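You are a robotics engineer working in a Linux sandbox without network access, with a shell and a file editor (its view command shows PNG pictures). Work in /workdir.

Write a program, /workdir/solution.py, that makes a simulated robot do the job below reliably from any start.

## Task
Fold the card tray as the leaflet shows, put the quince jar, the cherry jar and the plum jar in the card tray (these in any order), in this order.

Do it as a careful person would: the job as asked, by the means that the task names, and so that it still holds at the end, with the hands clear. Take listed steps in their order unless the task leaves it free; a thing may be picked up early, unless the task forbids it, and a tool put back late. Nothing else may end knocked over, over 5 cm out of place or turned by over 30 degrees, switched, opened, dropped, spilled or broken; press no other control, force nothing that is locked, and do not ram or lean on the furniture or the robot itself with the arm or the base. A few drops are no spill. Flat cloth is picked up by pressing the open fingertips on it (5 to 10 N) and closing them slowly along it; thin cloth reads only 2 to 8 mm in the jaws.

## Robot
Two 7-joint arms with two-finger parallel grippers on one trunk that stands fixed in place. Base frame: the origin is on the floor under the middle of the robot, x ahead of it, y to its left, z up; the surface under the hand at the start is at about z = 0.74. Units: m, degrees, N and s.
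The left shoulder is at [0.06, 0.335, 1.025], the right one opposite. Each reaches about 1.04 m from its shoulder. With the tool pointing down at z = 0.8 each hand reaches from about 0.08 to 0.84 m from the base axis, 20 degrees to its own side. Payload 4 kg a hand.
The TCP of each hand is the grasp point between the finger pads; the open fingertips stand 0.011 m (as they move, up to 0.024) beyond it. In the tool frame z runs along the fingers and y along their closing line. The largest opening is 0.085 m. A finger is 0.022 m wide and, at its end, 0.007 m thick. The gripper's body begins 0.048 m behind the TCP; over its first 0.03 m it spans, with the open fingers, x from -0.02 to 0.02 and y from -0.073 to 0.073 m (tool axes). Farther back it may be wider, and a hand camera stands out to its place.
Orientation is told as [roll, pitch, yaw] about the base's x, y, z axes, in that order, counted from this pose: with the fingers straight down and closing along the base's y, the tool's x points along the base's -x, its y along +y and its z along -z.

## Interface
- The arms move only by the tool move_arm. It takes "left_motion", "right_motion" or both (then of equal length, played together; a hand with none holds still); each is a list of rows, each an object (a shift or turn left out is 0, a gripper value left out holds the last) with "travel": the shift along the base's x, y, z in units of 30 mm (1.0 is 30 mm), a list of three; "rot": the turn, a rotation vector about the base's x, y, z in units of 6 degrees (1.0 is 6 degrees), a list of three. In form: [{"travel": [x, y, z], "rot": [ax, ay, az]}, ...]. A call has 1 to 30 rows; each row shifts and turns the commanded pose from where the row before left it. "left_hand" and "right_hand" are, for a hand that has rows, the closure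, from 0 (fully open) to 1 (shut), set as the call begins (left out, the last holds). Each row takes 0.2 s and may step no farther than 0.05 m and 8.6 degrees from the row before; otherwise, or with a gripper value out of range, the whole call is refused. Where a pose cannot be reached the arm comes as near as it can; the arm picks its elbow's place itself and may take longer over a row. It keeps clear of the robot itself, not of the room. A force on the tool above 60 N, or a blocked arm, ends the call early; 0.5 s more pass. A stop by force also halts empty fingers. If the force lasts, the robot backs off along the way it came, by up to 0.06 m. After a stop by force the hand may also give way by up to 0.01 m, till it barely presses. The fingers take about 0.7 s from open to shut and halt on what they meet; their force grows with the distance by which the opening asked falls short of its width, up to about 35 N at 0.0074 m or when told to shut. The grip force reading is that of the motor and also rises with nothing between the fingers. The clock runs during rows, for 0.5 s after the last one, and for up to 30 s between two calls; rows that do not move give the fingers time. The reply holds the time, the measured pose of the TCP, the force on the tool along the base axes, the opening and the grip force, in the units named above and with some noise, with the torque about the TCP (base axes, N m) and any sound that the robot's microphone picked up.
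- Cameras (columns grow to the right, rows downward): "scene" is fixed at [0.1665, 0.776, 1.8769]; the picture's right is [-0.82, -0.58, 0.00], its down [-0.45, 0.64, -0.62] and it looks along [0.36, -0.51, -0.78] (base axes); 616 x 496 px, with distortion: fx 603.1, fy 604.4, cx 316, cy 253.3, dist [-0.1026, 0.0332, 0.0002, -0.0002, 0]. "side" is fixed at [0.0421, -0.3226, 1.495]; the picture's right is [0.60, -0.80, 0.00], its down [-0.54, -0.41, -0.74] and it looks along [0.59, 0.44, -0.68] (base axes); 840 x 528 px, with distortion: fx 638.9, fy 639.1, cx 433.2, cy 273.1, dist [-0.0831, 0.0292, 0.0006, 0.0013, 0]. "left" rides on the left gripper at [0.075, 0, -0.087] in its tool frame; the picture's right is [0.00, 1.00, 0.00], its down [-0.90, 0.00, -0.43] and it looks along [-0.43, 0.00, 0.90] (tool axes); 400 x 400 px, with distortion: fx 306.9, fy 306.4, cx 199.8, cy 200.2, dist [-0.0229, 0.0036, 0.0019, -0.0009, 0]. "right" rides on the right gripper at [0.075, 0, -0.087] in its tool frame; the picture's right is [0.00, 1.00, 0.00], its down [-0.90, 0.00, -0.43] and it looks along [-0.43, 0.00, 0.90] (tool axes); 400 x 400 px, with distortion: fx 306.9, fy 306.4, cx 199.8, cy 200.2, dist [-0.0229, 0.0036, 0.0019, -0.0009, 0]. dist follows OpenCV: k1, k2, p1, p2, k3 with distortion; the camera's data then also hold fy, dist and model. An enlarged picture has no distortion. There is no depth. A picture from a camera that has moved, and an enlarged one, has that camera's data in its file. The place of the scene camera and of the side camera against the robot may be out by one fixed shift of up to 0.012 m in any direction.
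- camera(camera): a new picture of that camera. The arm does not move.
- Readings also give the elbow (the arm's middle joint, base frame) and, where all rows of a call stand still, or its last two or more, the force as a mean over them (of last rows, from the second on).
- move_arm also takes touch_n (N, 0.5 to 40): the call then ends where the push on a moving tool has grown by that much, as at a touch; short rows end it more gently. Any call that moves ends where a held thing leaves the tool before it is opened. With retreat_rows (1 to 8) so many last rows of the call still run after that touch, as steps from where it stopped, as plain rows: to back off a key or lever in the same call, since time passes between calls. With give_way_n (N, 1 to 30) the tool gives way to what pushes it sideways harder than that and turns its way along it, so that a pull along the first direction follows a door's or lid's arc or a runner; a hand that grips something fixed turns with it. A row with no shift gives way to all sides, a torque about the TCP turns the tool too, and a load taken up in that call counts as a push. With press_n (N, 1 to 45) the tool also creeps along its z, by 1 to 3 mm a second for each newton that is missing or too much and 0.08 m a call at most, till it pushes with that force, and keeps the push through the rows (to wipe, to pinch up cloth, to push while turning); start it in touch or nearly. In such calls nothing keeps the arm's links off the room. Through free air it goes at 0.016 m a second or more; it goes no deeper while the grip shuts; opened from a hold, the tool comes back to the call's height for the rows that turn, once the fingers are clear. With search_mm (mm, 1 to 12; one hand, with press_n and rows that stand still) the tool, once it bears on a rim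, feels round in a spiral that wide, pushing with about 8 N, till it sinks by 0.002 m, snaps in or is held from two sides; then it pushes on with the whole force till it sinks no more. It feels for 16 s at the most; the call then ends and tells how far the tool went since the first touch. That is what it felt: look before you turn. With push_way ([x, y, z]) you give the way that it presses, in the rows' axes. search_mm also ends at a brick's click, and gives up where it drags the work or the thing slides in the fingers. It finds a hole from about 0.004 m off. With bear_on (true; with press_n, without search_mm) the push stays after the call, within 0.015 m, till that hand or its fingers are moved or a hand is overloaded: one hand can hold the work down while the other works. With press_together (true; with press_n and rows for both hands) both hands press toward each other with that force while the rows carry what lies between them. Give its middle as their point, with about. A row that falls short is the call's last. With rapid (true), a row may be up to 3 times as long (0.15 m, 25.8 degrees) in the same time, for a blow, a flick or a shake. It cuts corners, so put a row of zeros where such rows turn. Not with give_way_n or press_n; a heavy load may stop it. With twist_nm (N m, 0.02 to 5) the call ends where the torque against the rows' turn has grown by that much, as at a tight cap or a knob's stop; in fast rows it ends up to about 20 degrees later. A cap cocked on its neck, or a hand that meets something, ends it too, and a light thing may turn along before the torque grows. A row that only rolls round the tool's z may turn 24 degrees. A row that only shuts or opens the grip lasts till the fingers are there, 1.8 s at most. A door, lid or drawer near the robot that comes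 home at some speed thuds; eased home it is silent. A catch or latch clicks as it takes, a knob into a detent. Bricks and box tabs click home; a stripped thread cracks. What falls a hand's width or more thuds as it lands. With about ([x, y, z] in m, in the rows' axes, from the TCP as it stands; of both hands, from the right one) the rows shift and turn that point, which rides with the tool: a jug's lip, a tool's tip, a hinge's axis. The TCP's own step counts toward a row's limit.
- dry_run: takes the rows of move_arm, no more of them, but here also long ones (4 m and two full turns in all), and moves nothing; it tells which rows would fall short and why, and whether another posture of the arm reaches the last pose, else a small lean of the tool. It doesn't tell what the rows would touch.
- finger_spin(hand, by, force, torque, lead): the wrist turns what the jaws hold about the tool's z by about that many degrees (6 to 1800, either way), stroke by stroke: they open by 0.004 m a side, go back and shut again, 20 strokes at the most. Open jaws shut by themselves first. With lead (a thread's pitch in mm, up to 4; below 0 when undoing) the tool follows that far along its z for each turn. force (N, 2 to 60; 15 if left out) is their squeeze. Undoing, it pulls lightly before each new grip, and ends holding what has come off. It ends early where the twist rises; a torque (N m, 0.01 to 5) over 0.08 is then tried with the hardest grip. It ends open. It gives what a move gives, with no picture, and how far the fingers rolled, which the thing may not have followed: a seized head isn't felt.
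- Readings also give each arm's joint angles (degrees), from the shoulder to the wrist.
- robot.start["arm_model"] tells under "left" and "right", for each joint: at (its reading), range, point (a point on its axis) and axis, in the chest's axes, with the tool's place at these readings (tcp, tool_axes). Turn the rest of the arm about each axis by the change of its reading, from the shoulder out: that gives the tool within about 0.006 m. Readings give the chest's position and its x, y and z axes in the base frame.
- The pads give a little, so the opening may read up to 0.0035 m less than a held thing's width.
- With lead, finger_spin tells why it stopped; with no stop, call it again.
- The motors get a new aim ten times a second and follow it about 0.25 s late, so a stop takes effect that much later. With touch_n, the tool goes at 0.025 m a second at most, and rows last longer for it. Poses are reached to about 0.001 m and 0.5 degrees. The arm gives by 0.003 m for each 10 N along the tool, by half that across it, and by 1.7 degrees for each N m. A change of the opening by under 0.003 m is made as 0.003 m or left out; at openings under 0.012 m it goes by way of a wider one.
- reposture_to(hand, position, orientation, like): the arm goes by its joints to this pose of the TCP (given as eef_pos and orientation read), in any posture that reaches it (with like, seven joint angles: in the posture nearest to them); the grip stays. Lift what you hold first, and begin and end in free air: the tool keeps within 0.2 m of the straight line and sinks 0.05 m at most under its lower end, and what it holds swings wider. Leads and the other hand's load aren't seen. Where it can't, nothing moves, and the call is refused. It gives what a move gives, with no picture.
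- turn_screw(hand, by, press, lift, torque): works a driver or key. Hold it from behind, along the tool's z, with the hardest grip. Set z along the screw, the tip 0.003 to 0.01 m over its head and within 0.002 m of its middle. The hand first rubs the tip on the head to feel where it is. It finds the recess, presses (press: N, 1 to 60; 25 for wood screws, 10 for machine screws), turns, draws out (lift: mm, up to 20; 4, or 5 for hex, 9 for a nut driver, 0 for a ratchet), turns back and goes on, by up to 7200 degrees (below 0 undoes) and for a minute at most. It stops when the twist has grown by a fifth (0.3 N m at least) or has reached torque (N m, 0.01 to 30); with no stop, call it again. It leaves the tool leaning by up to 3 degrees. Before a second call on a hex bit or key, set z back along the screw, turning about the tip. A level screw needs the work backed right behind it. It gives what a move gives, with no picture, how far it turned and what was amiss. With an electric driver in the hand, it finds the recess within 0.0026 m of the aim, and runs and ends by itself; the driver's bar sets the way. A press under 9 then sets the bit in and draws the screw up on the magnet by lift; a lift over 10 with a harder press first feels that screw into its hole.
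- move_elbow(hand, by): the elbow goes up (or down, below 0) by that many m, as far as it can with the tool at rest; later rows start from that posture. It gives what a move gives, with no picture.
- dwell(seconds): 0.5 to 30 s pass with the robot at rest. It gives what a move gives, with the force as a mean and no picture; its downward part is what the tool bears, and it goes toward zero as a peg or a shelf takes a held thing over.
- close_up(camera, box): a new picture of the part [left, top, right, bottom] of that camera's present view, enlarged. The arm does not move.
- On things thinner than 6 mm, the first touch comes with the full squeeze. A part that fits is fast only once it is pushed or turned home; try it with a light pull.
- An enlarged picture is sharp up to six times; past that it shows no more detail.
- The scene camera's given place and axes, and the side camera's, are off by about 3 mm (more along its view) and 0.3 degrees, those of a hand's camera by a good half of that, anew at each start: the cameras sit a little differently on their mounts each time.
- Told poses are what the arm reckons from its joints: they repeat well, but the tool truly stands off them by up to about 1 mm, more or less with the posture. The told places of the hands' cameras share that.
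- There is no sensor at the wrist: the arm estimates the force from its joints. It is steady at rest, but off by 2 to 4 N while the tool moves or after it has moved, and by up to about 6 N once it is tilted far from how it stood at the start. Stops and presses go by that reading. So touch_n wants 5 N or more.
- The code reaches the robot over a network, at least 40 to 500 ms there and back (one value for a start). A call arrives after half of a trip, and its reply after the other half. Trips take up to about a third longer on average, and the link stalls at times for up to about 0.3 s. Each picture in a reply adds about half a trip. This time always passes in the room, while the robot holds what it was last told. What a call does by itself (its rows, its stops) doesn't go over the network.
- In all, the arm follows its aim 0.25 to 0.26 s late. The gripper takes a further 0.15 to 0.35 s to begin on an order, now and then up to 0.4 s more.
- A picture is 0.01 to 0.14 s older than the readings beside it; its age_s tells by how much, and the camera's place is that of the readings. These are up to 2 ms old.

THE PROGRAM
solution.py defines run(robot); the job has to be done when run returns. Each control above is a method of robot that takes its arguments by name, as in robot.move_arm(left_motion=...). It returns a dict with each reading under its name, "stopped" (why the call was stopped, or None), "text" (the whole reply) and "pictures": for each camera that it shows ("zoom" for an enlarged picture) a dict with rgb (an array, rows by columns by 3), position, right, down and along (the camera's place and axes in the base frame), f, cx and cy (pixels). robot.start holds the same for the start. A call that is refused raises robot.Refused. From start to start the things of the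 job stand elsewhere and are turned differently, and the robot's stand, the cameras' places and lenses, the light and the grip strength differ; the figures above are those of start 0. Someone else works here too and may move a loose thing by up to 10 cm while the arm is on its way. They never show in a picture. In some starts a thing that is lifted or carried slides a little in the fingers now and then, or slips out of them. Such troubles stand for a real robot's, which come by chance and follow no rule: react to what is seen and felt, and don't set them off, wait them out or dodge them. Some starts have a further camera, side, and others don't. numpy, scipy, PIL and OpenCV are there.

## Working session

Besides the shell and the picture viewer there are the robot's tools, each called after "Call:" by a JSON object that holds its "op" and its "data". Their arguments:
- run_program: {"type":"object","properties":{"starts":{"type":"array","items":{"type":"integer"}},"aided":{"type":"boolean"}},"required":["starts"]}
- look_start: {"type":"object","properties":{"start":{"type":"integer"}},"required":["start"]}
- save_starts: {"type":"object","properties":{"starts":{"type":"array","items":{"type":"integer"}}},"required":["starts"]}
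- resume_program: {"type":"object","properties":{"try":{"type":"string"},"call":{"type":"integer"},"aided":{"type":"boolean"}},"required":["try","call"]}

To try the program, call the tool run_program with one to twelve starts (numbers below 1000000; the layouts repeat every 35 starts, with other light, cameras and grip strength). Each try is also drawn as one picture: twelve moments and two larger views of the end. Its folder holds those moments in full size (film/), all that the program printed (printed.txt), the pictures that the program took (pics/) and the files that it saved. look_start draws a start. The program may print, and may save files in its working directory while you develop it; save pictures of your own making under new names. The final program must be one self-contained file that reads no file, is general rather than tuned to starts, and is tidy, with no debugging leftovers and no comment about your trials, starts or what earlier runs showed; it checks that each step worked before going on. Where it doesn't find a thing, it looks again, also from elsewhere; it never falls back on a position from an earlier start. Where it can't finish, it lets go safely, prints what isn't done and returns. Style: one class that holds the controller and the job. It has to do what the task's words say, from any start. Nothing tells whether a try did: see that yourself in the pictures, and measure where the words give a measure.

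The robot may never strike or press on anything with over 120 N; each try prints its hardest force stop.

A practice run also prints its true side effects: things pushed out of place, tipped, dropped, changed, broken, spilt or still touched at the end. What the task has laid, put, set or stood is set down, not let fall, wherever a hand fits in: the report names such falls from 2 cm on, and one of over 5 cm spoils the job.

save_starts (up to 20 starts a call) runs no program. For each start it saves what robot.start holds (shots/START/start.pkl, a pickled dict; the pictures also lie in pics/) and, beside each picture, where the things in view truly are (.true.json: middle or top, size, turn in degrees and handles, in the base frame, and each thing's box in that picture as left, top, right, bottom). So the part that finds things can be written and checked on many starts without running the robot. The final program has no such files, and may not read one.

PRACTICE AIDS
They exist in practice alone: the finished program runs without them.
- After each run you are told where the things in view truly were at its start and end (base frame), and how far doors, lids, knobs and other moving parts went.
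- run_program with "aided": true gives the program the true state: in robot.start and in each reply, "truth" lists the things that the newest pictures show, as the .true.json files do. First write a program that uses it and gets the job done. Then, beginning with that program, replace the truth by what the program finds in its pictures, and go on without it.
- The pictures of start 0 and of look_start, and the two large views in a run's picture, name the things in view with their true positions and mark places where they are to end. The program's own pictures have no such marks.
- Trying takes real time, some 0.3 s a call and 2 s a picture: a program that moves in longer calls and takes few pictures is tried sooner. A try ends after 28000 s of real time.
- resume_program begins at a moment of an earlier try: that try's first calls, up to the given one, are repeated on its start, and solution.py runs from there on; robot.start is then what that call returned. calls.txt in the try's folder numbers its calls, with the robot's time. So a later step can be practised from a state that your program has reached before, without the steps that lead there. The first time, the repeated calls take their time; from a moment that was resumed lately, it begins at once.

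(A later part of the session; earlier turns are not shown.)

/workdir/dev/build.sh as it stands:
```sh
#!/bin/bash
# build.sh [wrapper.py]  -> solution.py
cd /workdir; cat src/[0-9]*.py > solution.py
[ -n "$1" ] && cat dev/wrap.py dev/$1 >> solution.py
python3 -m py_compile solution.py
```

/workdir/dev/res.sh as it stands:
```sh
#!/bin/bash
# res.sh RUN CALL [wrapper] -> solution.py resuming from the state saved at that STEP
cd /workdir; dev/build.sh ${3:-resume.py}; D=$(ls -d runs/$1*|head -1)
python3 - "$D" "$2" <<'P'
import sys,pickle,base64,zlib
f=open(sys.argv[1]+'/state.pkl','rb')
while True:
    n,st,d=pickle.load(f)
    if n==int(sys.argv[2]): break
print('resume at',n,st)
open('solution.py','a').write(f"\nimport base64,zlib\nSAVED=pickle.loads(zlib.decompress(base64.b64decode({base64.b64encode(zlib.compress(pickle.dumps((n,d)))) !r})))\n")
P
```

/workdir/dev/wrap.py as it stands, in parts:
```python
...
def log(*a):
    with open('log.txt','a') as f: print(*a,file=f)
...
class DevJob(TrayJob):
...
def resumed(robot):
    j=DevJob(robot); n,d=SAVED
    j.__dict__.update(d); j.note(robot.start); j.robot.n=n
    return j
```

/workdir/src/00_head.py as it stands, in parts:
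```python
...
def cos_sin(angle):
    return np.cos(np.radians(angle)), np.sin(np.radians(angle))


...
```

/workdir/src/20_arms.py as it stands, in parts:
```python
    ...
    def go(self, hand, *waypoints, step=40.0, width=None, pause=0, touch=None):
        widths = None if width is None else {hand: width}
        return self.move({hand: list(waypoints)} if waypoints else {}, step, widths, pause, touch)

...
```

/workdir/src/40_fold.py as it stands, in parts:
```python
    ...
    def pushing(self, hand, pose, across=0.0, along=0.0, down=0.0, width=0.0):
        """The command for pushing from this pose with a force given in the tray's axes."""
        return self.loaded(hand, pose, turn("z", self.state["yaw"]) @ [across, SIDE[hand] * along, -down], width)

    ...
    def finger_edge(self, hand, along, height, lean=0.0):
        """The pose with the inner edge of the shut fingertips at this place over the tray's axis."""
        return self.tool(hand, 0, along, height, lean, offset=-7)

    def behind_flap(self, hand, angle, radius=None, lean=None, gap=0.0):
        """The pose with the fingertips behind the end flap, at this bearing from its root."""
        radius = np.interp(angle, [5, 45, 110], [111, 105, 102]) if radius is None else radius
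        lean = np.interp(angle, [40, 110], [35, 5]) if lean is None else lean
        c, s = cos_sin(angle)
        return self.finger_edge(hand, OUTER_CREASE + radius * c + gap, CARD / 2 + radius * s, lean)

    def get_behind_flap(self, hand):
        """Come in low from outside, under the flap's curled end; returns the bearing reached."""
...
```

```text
truly, at the start (base frame, m): card tray middle [0.433, -0.097, 0.741], turned 89.0 degrees; quince jar middle [0.501, 0.393, 0.776], turned -75.0 degrees; card tray inside top [0.429, -0.097, 0.743], turned 89.0 degrees; cherry jar middle [0.608, -0.292, 0.776], turned -135.0 degrees; plum jar middle [0.564, -0.56, 0.776], turned -146.0 degrees; card tray left inner wall middle [0.43, -0.321, 0.741], turned to 0.0 degrees (shut 90.0, open 0.0); card tray left front ear middle [0.528, -0.248, 0.741], turned to 0.0 degrees (shut 90.0, open 0.0); card tray left wall top middle [0.43, -0.287, 0.741], turned to 0.0 degrees (shut 90.0, open 0.0); card tray left outer wall middle [0.431, -0.252, 0.741], turned to 0.0 degrees (shut 90.0, open 0.0); card tray right front ear middle [0.531, 0.052, 0.741], turned to 0.0 degrees (shut 90.0, open 0.0); card tray left back ear middle [0.334, -0.246, 0.741], turned to 0.0 degrees (shut 90.0, open 0.0); card tray right outer wall middle [0.434, 0.058, 0.741], turned to 0.0 degrees (shut 90.0, open 0.0); card tray right wall top middle [0.435, 0.093, 0.741], turned to 0.0 degrees (shut 90.0, open 0.0); card tray right inner wall middle [0.435, 0.127, 0.741], turned to 0.0 degrees (shut 90.0, open 0.0); card tray front wall middle [0.531, -0.098, 0.741], turned to 0.0 degrees (shut 90.0, open 0.0); card tray right back ear middle [0.338, 0.054, 0.741], turned to 0.0 degrees (shut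 90.0, open 0.0)
truly, at the end (base frame, m): card tray middle [0.417, 0.071, 0.741], turned 90.0 degrees; quince jar middle [0.418, 0.142, 0.779], turned -45.0 degrees; card tray inside top [0.413, 0.071, 0.743], turned 90.0 degrees; cherry jar middle [0.419, 0.07, 0.779], turned -165.0 degrees; plum jar middle [0.42, -0.002, 0.779], turned -174.0 degrees; card tray left wall top middle [0.417, -0.049, 0.804], turned to 90.9 degrees (shut 90.0, open 0.0); card tray right wall top middle [0.416, 0.191, 0.804], turned to 93.8 degrees (shut 90.0, open 0.0); card tray left back ear middle [0.381, -0.049, 0.772], turned to 89.6 degrees (shut 90.0, open 0.0); card tray left outer wall middle [0.417, -0.053, 0.773], turned to 89.6 degrees (shut 90.0, open 0.0); card tray right back ear middle [0.38, 0.191, 0.772], turned to 89.6 degrees (shut 90.0, open 0.0); card tray right outer wall middle [0.416, 0.194, 0.773], turned to 89.6 degrees (shut 90.0, open 0.0); card tray left inner wall middle [0.417, -0.046, 0.773], turned to 88.5 degrees (shut 90.0, open 0.0); card tray right inner wall middle [0.416, 0.187, 0.773], turned to 85.5 degrees (shut 90.0, open 0.0); card tray left front ear middle [0.454, -0.049, 0.772], turned to 89.6 degrees (shut 90.0, open 0.0); card tray right front ear middle [0.453, 0.191, 0.772], turned to 89.6 degrees (shut 90.0, open 0.0); card tray back wall middle [0.35, 0.071, 0.773], turned to 89.3 degrees (shut 90.0, open 0.0)
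truly, parts that move: card tray left inner wall turns from 90 (shut) to 0 (open) degrees: 0 at the start, 0 to 107.1 on the way, 88.5 at the end; card tray left front ear turns from 90 (shut) to 0 (open) degrees: 0 at the start, -0.3 to 131.9 on the way, 89.6 at the end; card tray left wall top turns from 90 (shut) to 0 (open) degrees: 0 at the start, 0 to 97.6 on the way, 90.9 at the end; card tray left outer wall turns from 90 (shut) to 0 (open) degrees: 0 at the start, 0 to 91.1 on the way, 89.6 at the end; card tray right front ear turns from 90 (shut) to 0 (open) degrees: 0 at the start, -0.3 to 130.8 on the way, 89.6 at the end; card tray left back ear turns from 90 (shut) to 0 (open) degrees: 0 at the start, 0 to 131.1 on the way, 89.6 at the end; card tray right outer wall turns from 90 (shut) to 0 (open) degrees: 0 at the start, 0 to 91.3 on the way, 89.6 at the end; card tray right wall top turns from 90 (shut) to 0 (open) degrees: 0 at the start, 0 to 99 on the way, 93.8 at the end

start 78: the program ran to its end; ended at 954 s after 415 calls; force stops 0; side effects: none; picture: runs/081_start78/film.png
truly, at the start (base frame, m): card tray middle [0.487, 0.026, 0.741], turned 118.0 degrees; quince jar middle [0.588, 0.311, 0.776], turned 84.0 degrees; card tray inside top [0.484, 0.024, 0.743], turned 118.0 degrees; cherry jar middle [0.413, -0.214, 0.776], turned -50.0 degrees; plum jar middle [0.647, -0.387, 0.776], turned 80.0 degrees; card tray left inner wall middle [0.594, -0.171, 0.741], turned to 0.0 degrees (shut 90.0, open 0.0); card tray left back ear middle [0.474, -0.152, 0.741], turned to 0.0 degrees (shut 90.0, open 0.0); card tray left wall top middle [0.578, -0.141, 0.741], turned to 0.0 degrees (shut 90.0, open 0.0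); card tray left outer wall middle [0.561, -0.11, 0.741], turned to 0.0 degrees (shut 90.0, open 0.0); card tray right outer wall middle [0.414, 0.162, 0.741], turned to 0.0 degrees (shut 90.0, open 0.0); card tray left front ear middle [0.644, -0.06, 0.741], turned to 0.0 degrees (shut 90.0, open 0.0); card tray right wall top middle [0.397, 0.193, 0.741], turned to 0.0 degrees (shut 90.0, open 0.0); card tray right inner wall middle [0.381, 0.223, 0.741], turned to 0.0 degrees (shut 90.0, open 0.0); card tray right front ear middle [0.501, 0.204, 0.741], turned to 0.0 degrees (shut 90.0, open 0.0); card tray right back ear middle [0.331, 0.111, 0.741], turned to 0.0 degrees (shut 90.0, open 0.0); card tray back wall middle [0.401, -0.021, 0.741], turned to 0.0 degrees (shut 90.0, open 0.0)
truly, at the end (base frame, m): card tray middle [0.466, 0.068, 0.741], turned 91.0 degrees; quince jar middle [0.466, 0.137, 0.779], turned 115.0 degrees; card tray inside top [0.462, 0.068, 0.743], turned 91.0 degrees; cherry jar middle [0.467, 0.072, 0.779], turned -80.0 degrees; plum jar middle [0.469, -0.004, 0.779], turned 51.0 degrees; card tray right wall top middle [0.464, 0.188, 0.804], turned to 94.0 degrees (shut 90.0, open 0.0); card tray left wall top middle [0.467, -0.052, 0.804], turned to 92.7 degrees (shut 90.0, open 0.0); card tray right back ear middle [0.427, 0.188, 0.772], turned to 89.6 degrees (shut 90.0, open 0.0); card tray left back ear middle [0.431, -0.053, 0.772], turned to 89.6 degrees (shut 90.0, open 0.0); card tray right outer wall middle [0.464, 0.192, 0.773], turned to 89.6 degrees (shut 90.0, open 0.0); card tray left outer wall middle [0.467, -0.055, 0.773], turned to 89.6 degrees (shut 90.0, open 0.0); card tray right inner wall middle [0.464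, 0.184, 0.773], turned to 85.4 degrees (shut 90.0, open 0.0); card tray left inner wall middle [0.467, -0.048, 0.773], turned to 86.6 degrees (shut 90.0, open 0.0); card tray right front ear middle [0.5, 0.189, 0.772], turned to 89.6 degrees (shut 90.0, open 0.0); card tray left front ear middle [0.504, -0.052, 0.772], turned to 89.6 degrees (shut 90.0, open 0.0); card tray back wall middle [0.399, 0.067, 0.773], turned to 89.9 degrees (shut 90.0, open 0.0)
truly, parts that move: card tray left inner wall turns from 90 (shut) to 0 (open) degrees: 0 at the start, 0 to 109 on the way, 86.6 at the end; card tray left back ear turns from 90 (shut) to 0 (open) degrees: 0 at the start, -1 to 129.8 on the way, 89.6 at the end; card tray left wall top turns from 90 (shut) to 0 (open) degrees: 0 at the start, -0.3 to 98.3 on the way, 92.7 at the end; card tray left outer wall turns from 90 (shut) to 0 (open) degrees: 0 at the start, 0 to 90.4 on the way, 89.6 at the end; card tray right outer wall turns from 90 (shut) to 0 (open) degrees: 0 at the start, 0 to 91.8 on the way, 89.6 at the end; card tray left front ear turns from 90 (shut) to 0 (open) degrees: 0 at the start, -0.4 to 131 on the way, 89.6 at the end; card tray right wall top turns from 90 (shut) to 0 (open) degrees: 0 at the start, 0 to 98.4 on the way, 94 at the end; card tray right inner wall turns from 90 (shut) to 0 (open) degrees: 0 at the start, 0 to 100.9 on the way, 85.4 at the end
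```

```bash
cd /workdir; for s in 68 70 71 72 73 74 75 76 77 78; do echo == $s; grep -E "^(FAIL|MOVED)|FIT False" runs/081_start$s/log.txt | cut -c1-200; done; awk '/lock the left end/{p++} p==1||p==2' runs/081_start76/log.txt | cut -c1-190 | sed 's/RNE=.*RFE=[0-9?]*//; s/RO=.*|/|/' | head -90
```

```text
== 68
== 70
== 71
== 72
== 73
== 74
== 75
== 76
== 77
== 78
STEP 226 t=496/1012 roll and lock the left end edge 300.0 q[513.4 386 ] c[ 367.6 -440.4] p[ 649.2 -498.5]
[227] stand_by L(-40,219.6,170.8) F(-1,-3,1)  NW=71 FW=72 LNE=74 LFE=76  LO=49? LT=1 LI=26 |-2,0,1 a-1 
[228] rise R(-0,-34.0,29.1) F(0,-1,-1)  NW=71 FW=72 LNE=74 LFE=76  LO=49? LT=1 LI=26 |-2,0,1 a-1 
[229] rise R(-0,-33.2,150.6) F(0,-2,-1)  NW=71 FW=72 LNE=74 LFE=76?  LO=49 LT=1 LI=26 |-2,0,1 a-1 
[230] look R(0,-139.6,219.9) F(-0,-1,-1)  NW=71? FW=72 LNE=74 LFE=76  LO=49 LT=1 LI=26 |-2,0,1 a-1 
[232] look R(-69,-179.7,270.6) F(-0,-1,-2)  NW=71 FW=72? LNE=74 LFE=76  LO=49 LT=1 LI=26 |-2,0,1 a-1 
FIT True mis0.0044 2.0s [424.5  71.4  -1.5] err(1.5,0.4,0.5) NW=70 FW=72 LNE=74 LFE=76  LO=49 LI=28 RO=50 RI=25
[234] draw_walls_in R(0,-99.4,89.1) F(1,-0,-1) w85  NW=71 FW=72 LNE=74 LFE=76?  LO=49 LT=1 LI=26 |-1,-0,1 a-0 
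[235] draw_walls_in R(-0,-131.6,82.2) F(1,-2,-3) w85  NW=71 FW=72 LNE=74 LFE=76?  LO=49 LT=1 LI=26 |-1,-0,1 a-0 
[236] draw_walls_in R(-1,-121.8,65.6) F(1,-3,3) w86  NW=73 FW=73 LNE=74 LFE=76?  LO=49 LT=1 LI=26 |-1,-0,1 a-0 
[237] draw_walls_in R(-1,-122.5,62.0) F(2,-1,4) w73  NW=81 FW=82 LNE=77 LFE=76?  LO=42 LT=1 LI=26 |-1,-0,1 a-0 
[238] draw_walls_in R(-1,-122.6,58.9) F(-0,-3,5) w60  NW=87 FW=88 LNE=83 LFE=76?  LO=41 LT=1 LI=26 |-1,-0,1 a-0 
[239] look L(0,139.1,220.7) F(-2,-2,0)  NW=87 FW=88 LNE=83 LFE=84  LO=41? LT=1 LI=26 |-1,-0,1 a-0 
[241] look L(-70,178.6,270.7) F(0,-2,-0)  NW=87 FW=88 LNE=83 LFE=84  LO=41? LT=1 LI=26 |-1,-0,1 a-0 
FIT True mis0.0056 2.0s [425.2  70.8  -1.2] err(2.2,-0.2,0.8) NW=86 FW=89 LNE=83 LFE=85  LO=39 LI=29/26 RO=50 RI=25
[243] get_behind_flap L(1,260.7,81.1) F(-0,-3,-1)  NW=87 FW=88 LNE=83? LFE=84  LO=41 LT=1 LI=26 |-2,0,1 a-1 
[244] descend L(0,256.8,43.7) F(0,-4,0)  NW=87 FW=88 LNE=83? LFE=84  LO=41 LT=1 LI=26 |-2,0,1 a-1 
[245] get_behind_flap L(0,227.5,43.0) F(-0,-3,1)  NW=87? FW=88 LNE=83 LFE=84  LO=41 LT=1 LI=26 |-2,0,1 a-1 
[246] break_top_crease L(1,130.5,103.8) F(-0,-2,-0)  NW=87? FW=88 LNE=88 LFE=88  LO=79 LT=3 LI=29 |-2,0,2 a-1 
[247] break_top_crease L(1,127.2,82.6) F(-0,1,1)  NW=87? FW=88 LNE=89 LFE=89  LO=88 LT=3 LI=31 |-2,0,1 a-1 
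[248] break_top_crease L(0,122.9,82.1) F(-1,0,1)  NW=87? FW=88 LNE=90 LFE=90  LO=90 LT=3 LI=31 |-2,0,1 a-1 
[249] break_top_crease L(0,118.2,80.9) F(0,0,1)  NW=87? FW=88 LNE=90 LFE=90  LO=90 LT=7 LI=36 |-2,0,1 a-1 
[250] break_top_crease L(1,116.1,79.3) F(2,1,4)  NW=87? FW=88 LNE=90 LFE=90  LO=90 LT=10 LI=42 |-2,0,1 a-1 
[251] break_top_crease L(1,114.0,76.7) F(1,0,7)  NW=87? FW=88 LNE=90 LFE=90  LO=90 LT=13 LI=49 |-2,0,1 a-1 
[252] break_top_crease L(1,112.4,74.3) F(1,1,8)  NW=87? FW=88 LNE=90 LFE=90  LO=90 LT=17 LI=56 |-2,0,1 a-1 
[253] break_top_crease L(1,112.0,71.6) F(0,-2,10)  NW=87? FW=88 LNE=90 LFE=90  LO=90 LT=18 LI=69 |-2,0,1 a-1 
[254] break_top_crease L(1,111.6,69.9) F(1,-3,14)  NW=87? FW=88 LNE=90 LFE=90  LO=90 LT=20 LI=77 |-2,0,1 a-1 
[255] break_top_crease L(1,112.0,68.3) F(0,-2,16)  NW=87? FW=88 LNE=90 LFE=90  LO=90 LT=24 LI=85 |-2,0,1 a-1 
[256] break_top_crease L(0,114.7,63.5) F(1,-1,15)  NW=87? FW=88 LNE=88 LFE=89  LO=80 LT=41 LI=84 |-2,0,1 a-1 
[257] break_top_crease L(-0,197.4,112.0) F(-0,-2,-1)  NW=87? FW=88 LNE=85 LFE=85  LO=50 LT=20 LI=46 |-2,0,1 a-1 
[258] rise L(-0,197.2,151.7) F(-1,-1,0)  NW=87 FW=88 LNE=85 LFE=85?  LO=50 LT=20 LI=46 |-2,0,1 a-1 
[259] look L(-0,140.7,221.3) F(-0,-1,-0)  NW=87 FW=88 LNE=84 LFE=85  LO=50? LT=20 LI=46 |-2,0,1 a-1 
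[261] look L(-71,181.8,271.7) F(-0,-2,-0)  NW=87 FW=88 LNE=84 LFE=85  LO=50? LT=20 LI=46 |-2,0,1 a-1 
FIT True mis0.0052 2.7s [425.6  70.   -1. ] err(2.6,-1.0,1.0) NW=85 FW=90 LNE=83 LFE=85  LO=46/50 LT=47/20 LI=22/46 RO=50 RI=25
[263] roll_end L(-0,180.6,108.4) F(0,-3,-1) w54  NW=87? FW=88 LNE=84 LFE=85  LO=48.3 LT=19.9 LI=46.1 |-3,1,1 a-1 
[264] roll_end L(-1,95.6,45.6) F(-1,4,1) w55  NW=87? FW=88 LNE=90 LFE=90  LO=90.4 LT=35.4 LI=81.3 |-3,-1,2 a-0 
[265] roll_end L(0,96.8,31.1) F(-1,0,3) w51  NW=87? FW=88 LNE=90 LFE=90  LO=90.4 LT=38.6 LI=92.0 |-3,-2,1 a-1 
[266] roll_end L(-0,99.2,22.6) F(-1,-1,0) w46  NW=87? FW=87 LNE=90 LFE=90  LO=89.9 LT=38.1 LI=102.1 |-3,-3,1 a-0 row 5 (left hand): LEFT
[267] roll_end L(0,99.9,22.4) F(-1,-1,0) w46 R(-3,-120.8,57.9) F(1,-3,6) w60  NW=87? FW=89 LNE=90 LFE=90  LO=88.8 LT=37.8 LI=103.0 |-3,-3,1 a-0 
[268] roll_end L(0,103.0,14.8) F(-1,-2,1) w38  NW=87? FW=89 LNE=90 LFE=90  LO=88.9 LT=35.1 LI=114.3 |-3,-3,1 a-0 
[269] roll_end L(0,110.0,9.6) F(-2,-1,1) w31  NW=87? FW=89 LNE=90 LFE=90  LO=89.8 LT=34.6 LI=125.5 |-4,-3,1 a-0 
[270] roll_end L(-0,113.0,8.0) F(-1,-2,-0) w24  NW=87? FW=89 LNE=90 LFE=90  LO=90.4 LT=36.9 LI=129.4 |-4,-3,2 a-0 
[271] roll_end L(0,115.1,8.8) F(-1,-4,0) w20  NW=87? FW=89 LNE=90 LFE=90  LO=90.5 LT=41.3 LI=128.1 |-4,-2,3 a-0 t1 
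[272] roll_end L(0,117.3,9.0) F(-1,-3,0) w16  NW=87? FW=89 LNE=90 LFE=90  LO=90.5 LT=46.9 LI=126.0 |-4,0,4 a-0 t1 
[273] roll_end L(-0,120.3,8.6) F(-0,1,1) w10  NW=87? FW=90 LNE=90 LFE=90  LO=90.5 LT=57.7 LI=121.6 |-4,0,4 a-0 t1 
[274] roll_end L(0,120.1,9.1) F(-1,-1,1) w10  NW=87? FW=90 LNE=90 LFE=90  LO=90.4 LT=59.2 LI=120.4 |-3,0,4 a-0 t1 
[275] roll_end L(-0,120.2,8.5) F(-1,-3,1) w14  NW=87? FW=90 LNE=90 LFE=90  LO=90.4 LT=56.2 LI=120.6 |-4,0,4 a-0 t1 
[276] roll_end L(-0,116.7,9.3) F(-0,-2,1) w26  NW=87? FW=90 LNE=90 LFE=90  LO=89.8 LT=48.0 LI=119.5 |-4,0,3 a-0 t1 
[277] roll_end L(-0,109.3,12.2) F(-1,-2,-0) w50  NW=87? FW=90 LNE=89 LFE=89  LO=87.0 LT=41.0 LI=104.3 |-3,0,2 a-0 
[278] roll_end L(0,105.1,15.7) F(0,0,-0) w66  NW=87? FW=90 LNE=89 LFE=89  LO=79.9 LT=31.8 LI=78.4 |-3,0,2 a-0 
[279] roll_end L(-0,100.3,21.7) F(0,-0,-0) w82  NW=87? FW=90 LNE=88 LFE=89  LO=75.2 LT=31.4 LI=73.5 |-4,0,2 a-0 
[280] roll_end L(0,100.5,149.9) F(-1,-3,0) w82  NW=87? FW=89 LNE=86 LFE=86  LO=50.7 LT=29.9 LI=73.2 |-4,0,1 a-0 
[281] rise L(-0,100.5,162.2) F(0,-2,-1) w82  NW=89 FW=89 LNE=86 LFE=86  LO=51? LT=30 LI=73 |-4,0,1 a-0 
[282] look L(1,139.5,219.2) F(-1,-1,0)  NW=89 FW=89 LNE=86 LFE=86  LO=51? LT=30 LI=73 |-4,0,1 a-0 
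[284] look L(-71,179.3,269.7) F(0,-3,0)  NW=89 FW=89 LNE=86 LFE=86  LO=51? LT=30 LI=73 |-4,0,2 a-0 
FIT True mis0.0081 2.1s [425.7  71.   -0.5] err(3.7,1.0,0.5) NW=87 FW=91 LNE=87 LFE=87  LO=51 LT=44/30 LI=63/73 RO=50/43 RI=25
[286] leave_ears R(-3,-119.9,73.5) F(-2,-1,-2) w58  NW=76 FW=77 LNE=76 LFE=76  LO=51? LT=30 LI=73 |-4,-1,1 a-0 
[287] leave_ears R(-0,-94.8,173.8) F(-1,-3,-1) w58  NW=76 FW=77 LNE=76 LFE=76  LO=51? LT=30 LI=73 |-4,-1,1 a-0 
STEP 287 t=616/1260 roll and lock the left end edge 300.0 q[513.9 386.1] c[ 367.6 -440.4] p[ 649.2 -498.5]
[288] stand_by L(-39,220.0,169.6) F(-1,-1,-0)  NW=76? FW=77 LNE=76 LFE=76  LO=50 LT=30 LI=73 |-4,-1,1 a-0 
[289] look R(0,-140.3,218.7) F(-0,-1,-1)  NW=76? FW=77 LNE=76 LFE=76  LO=50 LT=30 LI=73 |-4,-1,1 a-0 
[291] look R(-70,-180.1,268.7) F(0,-2,-3)  NW=76 FW=77? LNE=76 LFE=76  LO=50 LT=30 LI=73 |-4,-1,1 a-0 
FIT True mis0.0030 0.8s [424.   71.1  -1.3] err(2.0,1.1,-0.3) NW=76 FW=77 LNE=87/76 LFE=87/76  LO=51 LT=44/30 LI=63/73 RO=45 RI=24
[293] draw_walls_in R(0,-100.1,90.7) F(2,-1,-2) w85  NW=76 FW=77 LNE=76 LFE=76?  LO=50 LT=30 LI=73 |-2,-1,1 a0 
[294] draw_walls_in R(0,-131.7,81.4) F(1,-1,-3) w85  NW=76 FW=77 LNE=76 LFE=76?  LO=50 LT=30 LI=73 |-2,-1,1 a0 
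[295] draw_walls_in R(-0,-122.0,64.9) F(1,-5,3) w86  NW=77 FW=77 LNE=76 LFE=76?  LO=48 LT=30 LI=73 |-2,-1,1 a0 
[296] draw_walls_in R(-0,-122.1,61.3) F(1,-2,4) w77  NW=85 FW=84 LNE=81 LFE=76?  LO=43 LT=30 LI=73 |-2,-1,1 a0 
[297] draw_walls_in R(-0,-122.7,58.4) F(-0,-2,5) w68  NW=90 FW=90 LNE=87 LFE=76?  LO=43 LT=30 LI=73 |-2,-1,1 a0 
[298] roll_end L(0,181.8,108.6) F(-0,-4,-1) w54  NW=90? FW=90 LNE=87 LFE=87  LO=43.0 LT=29.9 LI=73.2 |-2,-1,1 a0 
[299] roll_end L(-0,95.7,45.5) F(-1,1,2) w55  NW=90? FW=91 LNE=90 LFE=90  LO=90.4 LT=33.2 LI=83.6 |-2,-1,1 a0 
[300] roll_end L(1,97.6,30.1) F(0,-0,2) w51  NW=90? FW=91 LNE=90 LFE=90  LO=90.3 LT=36.9 LI=94.5 |-2,-2,1 a0 
[301] roll_end L(0,100.6,22.8) F(-1,-1,2) w45  NW=90? FW=91 LNE=90 LFE=90  LO=90.0 LT=39.3 LI=101.2 |-2,-2,1 a0 
[302] roll_end L(0,104.5,15.1) F(-0,-1,1) w38  NW=90? FW=91 LNE=90 LFE=90  LO=89.5 LT=41.6 LI=108.7 |-2,-2,1 a0 
[303] roll_end L(1,110.8,10.4) F(-0,0,5) w30  NW=90? FW=91 LNE=90 LFE=90  LO=90.4 LT=44.5 LI=116.8 |-2,-2,1 a0 
[304] roll_end L(-0,114.1,7.6) F(0,-0,0) w24  NW=90? FW=91 LNE=90 LFE=90  LO=90.3 LT=44.9 LI=122.3 |-2,-2,2 a0 
[305] roll_end L(0,115.7,8.6) F(-1,-3,-0) w19  NW=90? FW=91 LNE=90 LFE=90  LO=90.4 LT=46.4 LI=125.2 |-1,-2,2 a0 
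[306] roll_end L(1,117.7,8.7) F(-1,-3,1) w16  NW=90? FW=91 LNE=90 LFE=90  LO=90.5 LT=49.6 LI=124.4 |-1,-0,3 a0 t1 
[307] roll_end L(0,119.2,8.5) F(0,-3,0) w12  NW=90? FW=91 LNE=90 LFE=90  LO=90.5 LT=54.7 LI=122.9 |-1,-0,3 a0 t1 
[308] roll_end L(-0,120.6,8.7) F(-2,-3,0) w10  NW=90? FW=91 LNE=90 LFE=90  LO=90.4 LT=58.8 LI=120.7 |-2,-0,3 a0 t1 
[309] roll_end L(-0,120.7,8.7) F(-1,-3,0) w14  NW=90? FW=91 LNE=90 LFE=90  LO=90.4 LT=56.7 LI=120.3 |-2,1,3 a0 t1 
[310] roll_end L(0,116.8,9.3) F(-1,-2,0) w26  NW=90? FW=91 LNE=90 LFE=90  LO=89.8 LT=48.6 LI=118.4 |-2,1,2 a0 
[311] roll_end L(0,109.8,12.6) F(-1,-3,1) w50  NW=90? FW=91 LNE=90 LFE=90  LO=87.1 LT=42.2 LI=103.7 |-2,-0,1 a0 
[312] roll_end L(-0,105.0,15.7) F(-1,-1,0) w66  NW=90? FW=91 LNE=89 LFE=89  LO=79.4 LT=32.8 LI=76.7 |-2,-0,2 a0 
[313] roll_end L(0,100.5,22.0) F(-1,-1,1) w82  NW=90? FW=91 LNE=89 LFE=89  LO=73.6 LT=32.5 LI=73.6 |-2,-0,2 a0 
[314] roll_end L(-0,100.3,150.6) F(0,-1,0) w82  NW=90? FW=91 LNE=88 LFE=88  LO=51.0 LT=31.1 LI=73.2 |-2,-1,1 a0 
[315] rise L(-1,100.6,161.4) F(0,-1,-0) w82  NW=91 FW=91 LNE=88 LFE=88  LO=51? LT=31 LI=73 |-2,-1,1 a0 
[316] look L(0,140.5,219.9) F(-1,-2,0)  NW=91 FW=91 LNE=88 LFE=88  LO=51? LT=31 LI=73 |-2,-1,1 a0 
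[318] look L(-71,180.3,270.1) F(-0,-2,0)  NW=91 FW=91 LNE=88 LFE=88  LO=51? LT=31 LI=73 |-2,-1,1 a0 
FIT True mis0.0032 0.6s [424.3  72.2  -0.5] err(2.3,2.2,0.5) NW=90 FW=93 LNE=88 LFE=87  LO=53 LT=41/31 LI=66/73 RO=45 RI=24
[320] leave_ears R(-2,-122.2,74.8) F(-1,-2,-2) w67  NW=76 FW=77 LNE=76 LFE=77  LO=51? LT=31 LI=73 |-2,-2,1 a-0 
```

```bash
cd /workdir; for r in 081_start77 081_start78 081_start75 080_start66; do echo == $r; grep -E "break_top_crease L" runs/$r/log.txt | sed -n '3,12p' | sed -E 's/break_top_crease //; s/ NW=.*LO=/ LO=/; s/RO=.*\|/|/'; done; cat > dev/e38.py <<'E'
import re,glob
for f in sorted(glob.glob('/workdir/runs/07[89]*/log.txt')+glob.glob('/workdir/runs/08*/log.txt')):
    L=[l for l in open(f) if 'break_top_crease' in l]
    o=f.split('/')[-2]
    for h in 'LR':
        M=[l for l in L if re.search(r'break_top_crease '+h,l) and 'LEFT' not in l]
        if len(M)<12: continue
        g=lambda l,k: re.search(k+r'=(-?\d+)',l).group(1) if re.search(k+r'=(-?\d+)',l) else '0'
        e=re.search(r'\|(-?\d+),(-?\d+),',M[2])
        o+=f"  {h} dy{e.group(2):>3} "+' '.join(f"{g(M[i],h+'T')}/{g(M[i],h+'I')}" for i in (3,5,7,8,9,10,11))
    print(o)
E
python3 dev/e38.py
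```

```text
== 081_start77
[229] L(0,123.1,80.8) F(-1,1,2)  LO=90 LT=4 LI=28 |-2,-1,1 a-0 
[230] L(-0,118.9,78.9) F(-1,2,3)  LO=90 LT=9 LI=35 |-3,-1,1 a-0 
[231] L(-0,116.2,77.2) F(-2,4,5)  LO=90 LT=13 LI=40 |-3,-2,1 a-0 
[232] L(-0,114.9,75.8) F(-2,3,9)  LO=90 LT=16 LI=45 |-3,-2,1 a-0 
[233] L(-1,112.2,73.0) F(-3,2,10)  LO=90 LT=29 LI=47 |-3,-2,1 a-0 
[234] L(-0,111.4,70.3) F(-3,-1,13)  LO=90 LT=42 LI=47 |-3,-2,1 a-0 
[235] L(-0,111.1,67.4) F(-3,-1,12)  LO=88 LT=63 LI=38 |-3,-2,1 a-0 
[236] L(-0,112.6,64.0) F(-2,-1,11)  LO=86 LT=82 LI=33 |-3,-2,1 a-0 
[237] L(-0,113.0,63.4) F(-1,-2,16)  LO=86 LT=88 LI=31 |-3,-2,1 a-0 
[238] L(1,197.0,110.0) F(-2,-0,1)  LO=50 LT=49 LI=25 |-3,-2,1 a-0 
== 081_start78
[262] L(-0,122.8,81.2) F(-2,2,1)  LO=90 LT=5 LI=31 |-0,0,2 a0 
[263] L(-1,117.8,80.2) F(-2,3,3)  LO=90 LT=10 LI=37 |-0,0,1 a0 
[264] L(-1,115.7,78.4) F(-1,4,5)  LO=90 LT=12 LI=43 |-0,0,1 a0 
[265] L(-1,113.9,76.0) F(-1,4,6)  LO=90 LT=17 LI=49 |-0,0,1 a0 
[266] L(-1,111.6,73.3) F(-3,4,7)  LO=90 LT=28 LI=50 |-0,0,1 a0 
[267] L(-1,110.4,70.6) F(-1,0,10)  LO=90 LT=39 LI=50 |-0,0,1 a0 
[268] L(-1,110.3,67.4) F(-3,-1,10)  LO=89 LT=57 LI=45 |-0,0,1 a0 
[269] L(-1,112.1,63.8) F(-2,1,9)  LO=86 LT=80 LI=39 |-0,0,1 a0 
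[270] L(-1,112.9,62.6) F(-0,-1,12)  LO=86 LT=85 LI=38 |-1,0,1 a0 
[271] L(-0,195.7,111.0) F(-1,-2,0)  LO=50 LT=47 LI=27 |-1,0,1 a0 
== 081_start75
[234] L(-0,122.0,81.5) F(0,2,1)  LO=90 LT=5 LI=29 |-1,-1,1 a0 
[235] L(-1,118.7,79.1) F(0,4,1)  LO=90 LT=9 LI=35 |-1,-1,1 a0 
[236] L(-0,116.2,77.9) F(1,5,3)  LO=90 LT=13 LI=40 |-1,-1,1 a0 
[237] L(-1,113.9,75.3) F(-1,5,5)  LO=90 LT=18 LI=46 |-1,-1,1 a0 
[238] L(-0,112.1,73.0) F(-1,4,6)  LO=90 LT=28 LI=47 |-1,-1,1 a0 
[239] L(-1,110.9,70.3) F(1,-0,9)  LO=90 LT=42 LI=47 |-1,-1,1 a0 
[240] L(-0,111.2,67.1) F(0,1,9)  LO=88 LT=66 LI=38 |-1,-1,1 a0 
[241] L(-0,113.0,64.1) F(2,2,10)  LO=86 LT=86 LI=33 |-1,-1,1 a0 
[242] L(-1,112.9,63.7) F(2,-0,16)  LO=86 LT=87 LI=32 |-1,-1,1 a0 
[243] L(-1,196.3,110.1) F(1,1,-0)  LO=51 LT=49 LI=25 |-1,-1,1 a0 
== 080_start66
[247] L(-0,122.9,81.9) F(3,1,-0)  LO=90 LT=5 LI=27 |-2,-1,1 a-1 
[248] L(-0,118.6,79.9) F(2,2,0)  LO=90 LT=9 LI=34 |-2,-1,1 a-1 
[249] L(-0,116.5,78.7) F(3,3,3)  LO=90 LT=12 LI=37 |-2,-1,1 a-1 
[250] L(0,114.2,76.9) F(3,4,6)  LO=90 LT=16 LI=43 |-2,-1,1 a-1 
[251] L(0,112.6,74.4) F(3,2,7)  LO=90 LT=23 LI=46 |-2,-1,1 a-1 
[252] L(0,112.1,70.8) F(3,-1,8)  LO=88 LT=40 LI=48 |-2,-1,1 a-1 
[253] L(0,112.0,67.4) F(3,-1,10)  LO=87 LT=62 LI=39 |-2,-1,1 a-1 
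[254] L(0,113.3,64.9) F(3,-0,9)  LO=85 LT=78 LI=35 |-2,-1,1 a-1 
[255] L(0,113.8,63.6) F(4,-1,13)  LO=85 LT=85 LI=32 |-2,-1,1 a-1 
[256] L(0,196.9,110.4) F(1,-1,-2)  LO=50 LT=47 LI=25 |-2,-1,1 a-1 
078_start52  L dy -1 10/39 16/49 35/53 54/49 74/43 83/41 46/28  R dy -1 10/35 20/45 45/45 66/37 90/32 91/32 51/24
078_start53  L dy -0 12/33 21/42 47/43 72/34 88/31 89/31 50/22
078_start54
078_start56  L dy  0 8/36 16/48 39/50 56/44 80/37 86/36 48/26  R dy  0 9/37 19/48 42/48 62/40 91/34 92/33 52/26
079_start53  L dy -0 8/36 15/49 39/51 62/41 86/36 87/35 49/27  R dy  1 10/34 17/44 42/46 67/37 85/33 86/32 48/24
079_start54  L dy  0 10/36 17/46 42/47 61/40 84/35 87/35 48/25  R dy -1 9/38 18/50 38/50 50/47 83/38 87/38 48/26
079_start57  L dy  0 8/36 17/47 42/48 61/41 87/35 87/35 49/25  R dy -0 7/36 14/46 37/50 49/46 83/36 86/34 48/27
079_start58  L dy -0 9/35 16/44 38/49 58/42 85/35 85/34 48/26  R dy -1 10/37 20/46 43/46 58/42 89/35 89/35 50/25
079_start59  L dy -0 10/35 16/44 41/48 58/42 85/35 86/35 48/25  R dy -1 9/39 16/52 36/53 59/47 83/40 84/40 48/28
079_start60  L dy -1 8/36 16/46 41/47 64/37 88/31 88/30 50/25  R dy -2 9/37 18/49 38/50 56/44 83/38 88/37 49/26
079_start61  L dy -0 9/37 17/48 42/48 65/39 89/33 90/33 51/27  R dy -0 10/38 19/48 43/48 69/38 89/34 90/33 51/26
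079_start62  L dy -1 10/34 19/44 43/45 65/36 86/32 87/31 49/23  R dy  0 10/35 19/44 42/44 60/38 87/32 88/32 50/24
080_start63  L dy  0 9/36 17/47 41/48 66/39 88/34 88/34 49/25  R dy  1 9/36 18/48 41/48 62/40 88/34 88/34 50/26
080_start64  L dy -1 9/34 15/44 42/46 61/38 84/32 86/30 48/24  R dy -1 9/38 18/50 40/50 54/45 83/38 88/37 49/27
080_start65  L dy  1 9/37 17/50 42/50 63/41 85/36 88/35 49/26  R dy  1 9/37 19/47 41/48 62/41 88/35 88/34 50/26
080_start66  L dy -1 9/34 16/43 40/48 62/39 78/35 85/32 47/25  R dy -1 8/37 16/50 38/51 53/46 76/39 86/37 48/27
080_start67  L dy -1 9/36 16/48 44/49 65/40 85/36 85/35 48/26  R dy -0 8/36 16/48 40/49 54/43 86/35 88/35 49/26
080_start68  L dy -0 10/35 20/46 43/46 62/40 86/35 88/34 50/24  R dy  1 9/36 16/48 37/49 55/43 82/36 85/35 48/26
080_start69  L dy -1 8/37 15/49 39/51 63/41 84/36 85/35 48/27  R dy -1 10/36 17/47 40/48 56/44 80/37 86/36 48/25
081_start68  L dy -0 8/36 15/47 37/50 53/44 80/37 85/36 47/26  R dy  0 10/35 16/45 40/46 56/41 82/35 87/33 49/24
081_start70  L dy  1 9/38 17/49 38/50 60/43 86/37 86/37 48/26  R dy  1 10/34 18/43 43/44 61/38 89/32 89/31 50/23
081_start71  L dy -0 9/39 20/50 43/50 66/41 88/37 89/37 51/27  R dy  0 8/36 15/46 40/48 61/40 88/34 89/34 50/26
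081_start72  L dy  1 10/38 18/50 42/50 65/42 86/37 87/37 49/26  R dy  1 9/37 17/47 44/47 67/38 90/33 91/32 52/26
081_start73  L dy -1 8/35 15/46 39/49 59/42 81/37 86/35 48/26  R dy -1 11/40 25/48 47/46 68/39 93/35 99/38 56/27
081_start74  L dy -0 10/37 21/47 43/47 61/41 83/36 88/35 49/25  R dy -0 10/39 23/49 43/49 63/43 89/37 90/37 51/27
081_start75  L dy -1 9/35 18/46 42/47 66/38 86/33 87/32 49/25  R dy -2 9/37 17/49 40/49 53/45 84/37 88/36 49/26
081_start76  L dy  0 7/36 13/49 18/69 20/77 24/85 41/84 20/46
081_start77  L dy -1 9/35 16/45 42/47 63/38 82/33 88/31 49/25  R dy -1 8/39 16/52 32/55 45/54 74/45 83/43 46/29
081_start78  L dy  0 10/37 17/49 39/50 57/45 80/39 85/38 47/27  R dy -0 7/37 14/48 25/61 36/62 63/52 78/46 43/32
```

```bash
cd /workdir; cat dev/resume.py; cat > dev/t76.py <<'E'
RAD=14.5; FMAX=10; DZ=0.0; DY=0.0
class Stop(Exception): pass
def btc(self, hand):
    bearing = self.get_behind_flap(hand)
    self.go(hand, *(self.behind_flap(hand, angle) for angle in np.linspace(bearing, 90, 11)), step=15)
    self.go(hand, self.behind_flap(hand, 88, 92, 10), self.behind_flap(hand, 86, 62.5+RAD+DZ, 5),
            self.behind_flap(hand, 93, 62.5+RAD+DZ, 0), step=6, pause=1)
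    for angle in np.linspace(15, 62, 5):
        (c, s), force = cos_sin(angle), min(FMAX, angle / 32*FMAX)
        pose = self.finger_edge(hand, 122.2+DY - RAD * s, 64.4+DZ + RAD * c)
        self.go(hand, self.pushing(hand, pose, 0, -force * c, force * s), step=3)
    k=17.5-RAD+DY
    for along, height, inward, down in ((109, 70, 5, 12), (108, 68, 4, 15), (108, 66.5, 3, 18), (108, 65.8, 1, 24)):
        pose = self.pushing(hand, self.finger_edge(hand, along+k, height+DZ-0.25*(17.5-RAD)*(height>69)), 0, -inward, down)
        self.go(hand, pose, step=3, pause=15 * (down > 20))
    self.go(hand, *(self.finger_edge(hand, *place) for place in ((108+k, 68), (112+k, 74), (135, 78), (175, 75), (190, 110))), step=6)
    raise Stop
DevJob.break_top_crease=btc
def run(robot):
    j=resumed(robot)
    try: j.run()
    except Stop: pass
E
cat > dev/bt.sh <<'E'
#!/bin/bash
cd /workdir; grep -E "^\[[0-9]+\] btc" $(ls -d runs/* | tail -1)/log.txt | tail -10 | sed -E "s/btc //; s/ NW=.*$1O=/ $1O=/; s/ RO=[^|]*\|/ |/" | cut -c1-110
E
chmod +x dev/bt.sh; dev/res.sh 081_start76 226 t76.py
```

```text
def run(robot):
    resumed(robot).run()
resume at 226 roll and lock the left end
```

Call:
{"op": "resume_program", "data": {"try": "081_start76", "call": 226, "aided": true}}

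```text
start 76: the program ran to its end; ended at 560 s after 31 calls; force stops 0; side effects: harvest right front ear is still touched; harvest right back ear is still touched; picture: runs/082_start76/film.png
truly, at the start (base frame, m): card tray middle [0.53, -0.079, 0.741], turned -95.0 degrees; quince jar middle [0.368, 0.153, 0.776], turned 95.0 degrees; card tray inside top [0.534, -0.079, 0.743], turned -95.0 degrees; cherry jar middle [0.365, -0.442, 0.776], turned 163.0 degrees; plum jar middle [0.649, -0.503, 0.776], turned -61.0 degrees; card tray left outer wall middle [0.544, 0.075, 0.741], turned to 0.0 degrees (shut 90.0, open 0.0); card tray left wall top middle [0.547, 0.11, 0.741], turned to 0.0 degrees (shut 90.0, open 0.0); card tray right inner wall middle [0.509, -0.302, 0.741], turned to 0.0 degrees (shut 90.0, open 0.0); card tray left back ear middle [0.64, 0.061, 0.741], turned to 0.0 degrees (shut 90.0, open 0.0); card tray left front ear middle [0.447, 0.079, 0.741], turned to 0.0 degrees (shut 90.0, open 0.0); card tray back wall middle [0.627, -0.088, 0.741], turned to 0.0 degrees (shut 90.0, open 0.0); card tray front wall middle [0.432, -0.07, 0.741], turned to 0.0 degrees (shut 90.0, open 0.0); card tray left inner wall middle [0.55, 0.144, 0.741], turned to 0.0 degrees (shut 90.0, open 0.0); card tray right wall top middle [0.512, -0.268, 0.741], turned to 0.0 degrees (shut 90.0, open 0.0); leaflet middle [0.834, -0.059, 0.873], turned -76.0 degrees; card tray right outer wall middle [0.515, -0.233, 0.741], turned to 0.0 degrees (shut 90.0, open 0.0)
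truly, at the end (base frame, m): card tray middle [0.423, 0.069, 0.741], turned -91.0 degrees; quince jar middle [0.513, 0.385, 0.776], turned 94.0 degrees; card tray inside top [0.427, 0.069, 0.743], turned -91.0 degrees; cherry jar middle [0.365, -0.442, 0.776], turned 163.0 degrees; plum jar middle [0.649, -0.503, 0.776], turned -61.0 degrees; card tray right wall top middle [0.418, -0.098, 0.792], turned to 1.4 degrees (shut 90.0, open 0.0); card tray right inner wall middle [0.418, -0.107, 0.824], turned to 26.3 degrees (shut 90.0, open 0.0); card tray right outer wall middle [0.419, -0.075, 0.765], turned to 48.7 degrees (shut 90.0, open 0.0); card tray right back ear middle [0.457, -0.053, 0.773], turned to 88.1 degrees (shut 90.0, open 0.0); card tray right front ear middle [0.381, -0.051, 0.773], turned to 86.8 degrees (shut 90.0, open 0.0); card tray left inner wall middle [0.426, 0.215, 0.822], turned to 26.5 degrees (shut 90.0, open 0.0); card tray left wall top middle [0.427, 0.232, 0.793], turned to 47.5 degrees (shut 90.0, open 0.0); card tray left outer wall middle [0.426, 0.213, 0.766], turned to 50.0 degrees (shut 90.0, open 0.0); card tray left front ear middle [0.388, 0.193, 0.773], turned to 85.0 degrees (shut 90.0, open 0.0); card tray left back ear middle [0.463, 0.19, 0.773], turned to 85.8 degrees (shut 90.0, open 0.0); card tray back wall middle [0.49, 0.068, 0.773], turned to 88.3 degrees (shut 90.0, open 0.0)
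truly, parts that move: card tray left outer wall turns from 90 (shut) to 0 (open) degrees: 0 at the start, 0 to 91.8 on the way, 50 at the end; card tray left wall top turns from 90 (shut) to 0 (open) degrees: 0 at the start, 0 to 86.1 on the way, 47.5 at the end; card tray right inner wall turns from 90 (shut) to 0 (open) degrees: 0 at the start, 0 to 53.2 on the way, 26.3 at the end; card tray left back ear turns from 90 (shut) to 0 (open) degrees: 0 at the start, -0.4 to 132 on the way, 85.8 at the end; card tray left front ear turns from 90 (shut) to 0 (open) degrees: 0 at the start, 0 to 129.9 on the way, 85 at the end; card tray back wall turns from 90 (shut) to 0 (open) degrees: 0 at the start, 0 to 134.4 on the way, 88.3 at the end; card tray front wall turns from 90 (shut) to 0 (open) degrees: 0 at the start, 0 to 133.7 on the way, 87.3 at the end; card tray left inner wall turns from 90 (shut) to 0 (open) degrees: 0 at the start, 0 to 53.1 on the way, 26.5 at the end
```

```bash
cd /workdir; dev/bt.sh L
```

```text
[248] L(-1,123.7,78.7) F(0,0,2)  LO=90 LT=5 LI=32 |-2,-0,1 a-1 
[249] L(-1,119.1,77.0) F(1,1,4)  LO=90 LT=8 LI=37 |-2,-2,2 a0 
[250] L(-1,117.3,75.6) F(-1,2,6)  LO=90 LT=12 LI=42 |-2,-2,1 a0 
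[251] L(-1,115.5,74.0) F(-1,3,8)  LO=90 LT=17 LI=47 |-2,-2,1 a0 
[252] L(-1,113.8,72.4) F(-2,0,11)  LO=90 LT=26 LI=49 |-2,-2,1 a0 
[253] L(-1,114.2,70.9) F(-1,-2,13)  LO=89 LT=36 LI=50 |-2,-2,1 a0 
[254] L(-1,113.7,68.5) F(0,-2,14)  LO=88 LT=56 LI=41 |-2,-2,1 a0 
[255] L(-1,116.5,65.4) F(0,-0,12)  LO=84 LT=80 LI=33 |-2,-2,1 a0 
[256] L(-1,116.9,64.5) F(0,-1,18)  LO=84 LT=86 LI=27 |-2,-2,1 a0 
[257] L(-2,197.0,110.7) F(0,-2,0)  LO=50 LT=48 LI=26 |-2,-2,1 a0 
```

```bash
cd /workdir; sed -i '1s/.*/RAD=14.5; FMAX=10; DZ=-2.5; DY=0.0/' dev/t76.py; dev/res.sh 081_start76 226 t76.py
```

```text
resume at 226 roll and lock the left end
```

Call:
{"op": "resume_program", "data": {"try": "081_start76", "call": 226, "aided": true}}

```text
start 76: the program ran to its end; ended at 554 s after 31 calls; force stops 0; side effects: harvest right front ear is still touched; harvest right back ear is still touched; picture: runs/083_start76/film.png
truly, at the start (base frame, m): card tray middle [0.53, -0.079, 0.741], turned -95.0 degrees; quince jar middle [0.368, 0.153, 0.776], turned 95.0 degrees; card tray inside top [0.534, -0.079, 0.743], turned -95.0 degrees; cherry jar middle [0.365, -0.442, 0.776], turned 163.0 degrees; plum jar middle [0.649, -0.503, 0.776], turned -61.0 degrees; card tray left outer wall middle [0.544, 0.075, 0.741], turned to 0.0 degrees (shut 90.0, open 0.0); card tray left wall top middle [0.547, 0.11, 0.741], turned to 0.0 degrees (shut 90.0, open 0.0); card tray right inner wall middle [0.509, -0.302, 0.741], turned to 0.0 degrees (shut 90.0, open 0.0); card tray left back ear middle [0.64, 0.061, 0.741], turned to 0.0 degrees (shut 90.0, open 0.0); card tray left front ear middle [0.447, 0.079, 0.741], turned to 0.0 degrees (shut 90.0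, open 0.0); card tray back wall middle [0.627, -0.088, 0.741], turned to 0.0 degrees (shut 90.0, open 0.0); card tray front wall middle [0.432, -0.07, 0.741], turned to 0.0 degrees (shut 90.0, open 0.0); card tray left inner wall middle [0.55, 0.144, 0.741], turned to 0.0 degrees (shut 90.0, open 0.0); card tray right wall top middle [0.512, -0.268, 0.741], turned to 0.0 degrees (shut 90.0, open 0.0); leaflet middle [0.834, -0.059, 0.873], turned -76.0 degrees; card tray right outer wall middle [0.515, -0.233, 0.741], turned to 0.0 degrees (shut 90.0, open 0.0)
truly, at the end (base frame, m): card tray middle [0.423, 0.068, 0.741], turned -92.0 degrees; quince jar middle [0.513, 0.385, 0.776], turned 94.0 degrees; card tray inside top [0.427, 0.068, 0.743], turned -92.0 degrees; cherry jar middle [0.365, -0.442, 0.776], turned 163.0 degrees; plum jar middle [0.649, -0.503, 0.776], turned -61.0 degrees; card tray right wall top middle [0.418, -0.099, 0.791], turned to 1.4 degrees (shut 90.0, open 0.0); card tray right back ear middle [0.457, -0.053, 0.772], turned to 89.5 degrees (shut 90.0, open 0.0); card tray right inner wall middle [0.418, -0.108, 0.824], turned to 26.3 degrees (shut 90.0, open 0.0); card tray right outer wall middle [0.419, -0.076, 0.765], turned to 48.4 degrees (shut 90.0, open 0.0); card tray right front ear middle [0.381, -0.052, 0.773], turned to 87.7 degrees (shut 90.0, open 0.0); card tray left inner wall middle [0.427, 0.213, 0.822], turned to 23.8 degrees (shut 90.0, open 0.0); card tray left wall top middle [0.428, 0.231, 0.793], turned to 51.7 degrees (shut 90.0, open 0.0); card tray left outer wall middle [0.427, 0.212, 0.766], turned to 50.0 degrees (shut 90.0, open 0.0); card tray left front ear middle [0.388, 0.192, 0.773], turned to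 84.9 degrees (shut 90.0, open 0.0); card tray left back ear middle [0.464, 0.189, 0.772], turned to 86.0 degrees (shut 90.0, open 0.0); card tray back wall middle [0.49, 0.066, 0.773], turned to 88.6 degrees (shut 90.0, open 0.0)
truly, parts that move: card tray left outer wall turns from 90 (shut) to 0 (open) degrees: 0 at the start, 0 to 90.4 on the way, 50 at the end; card tray left wall top turns from 90 (shut) to 0 (open) degrees: 0 at the start, 0 to 91.3 on the way, 51.7 at the end; card tray right inner wall turns from 90 (shut) to 0 (open) degrees: 0 at the start, 0 to 26.4 on the way, 26.3 at the end; card tray left back ear turns from 90 (shut) to 0 (open) degrees: 0 at the start, 0 to 90.1 on the way, 86 at the end; card tray left front ear turns from 90 (shut) to 0 (open) degrees: 0 at the start, 0 to 90.1 on the way, 84.9 at the end; card tray back wall turns from 90 (shut) to 0 (open) degrees: 0 at the start, 0 to 88.6 on the way, 88.6 at the end; card tray front wall turns from 90 (shut) to 0 (open) degrees: 0 at the start, 0 to 87 on the way, 86.9 at the end; card tray left inner wall turns from 90 (shut) to 0 (open) degrees: 0 at the start, 0 to 43.3 on the way, 23.8 at the end
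```

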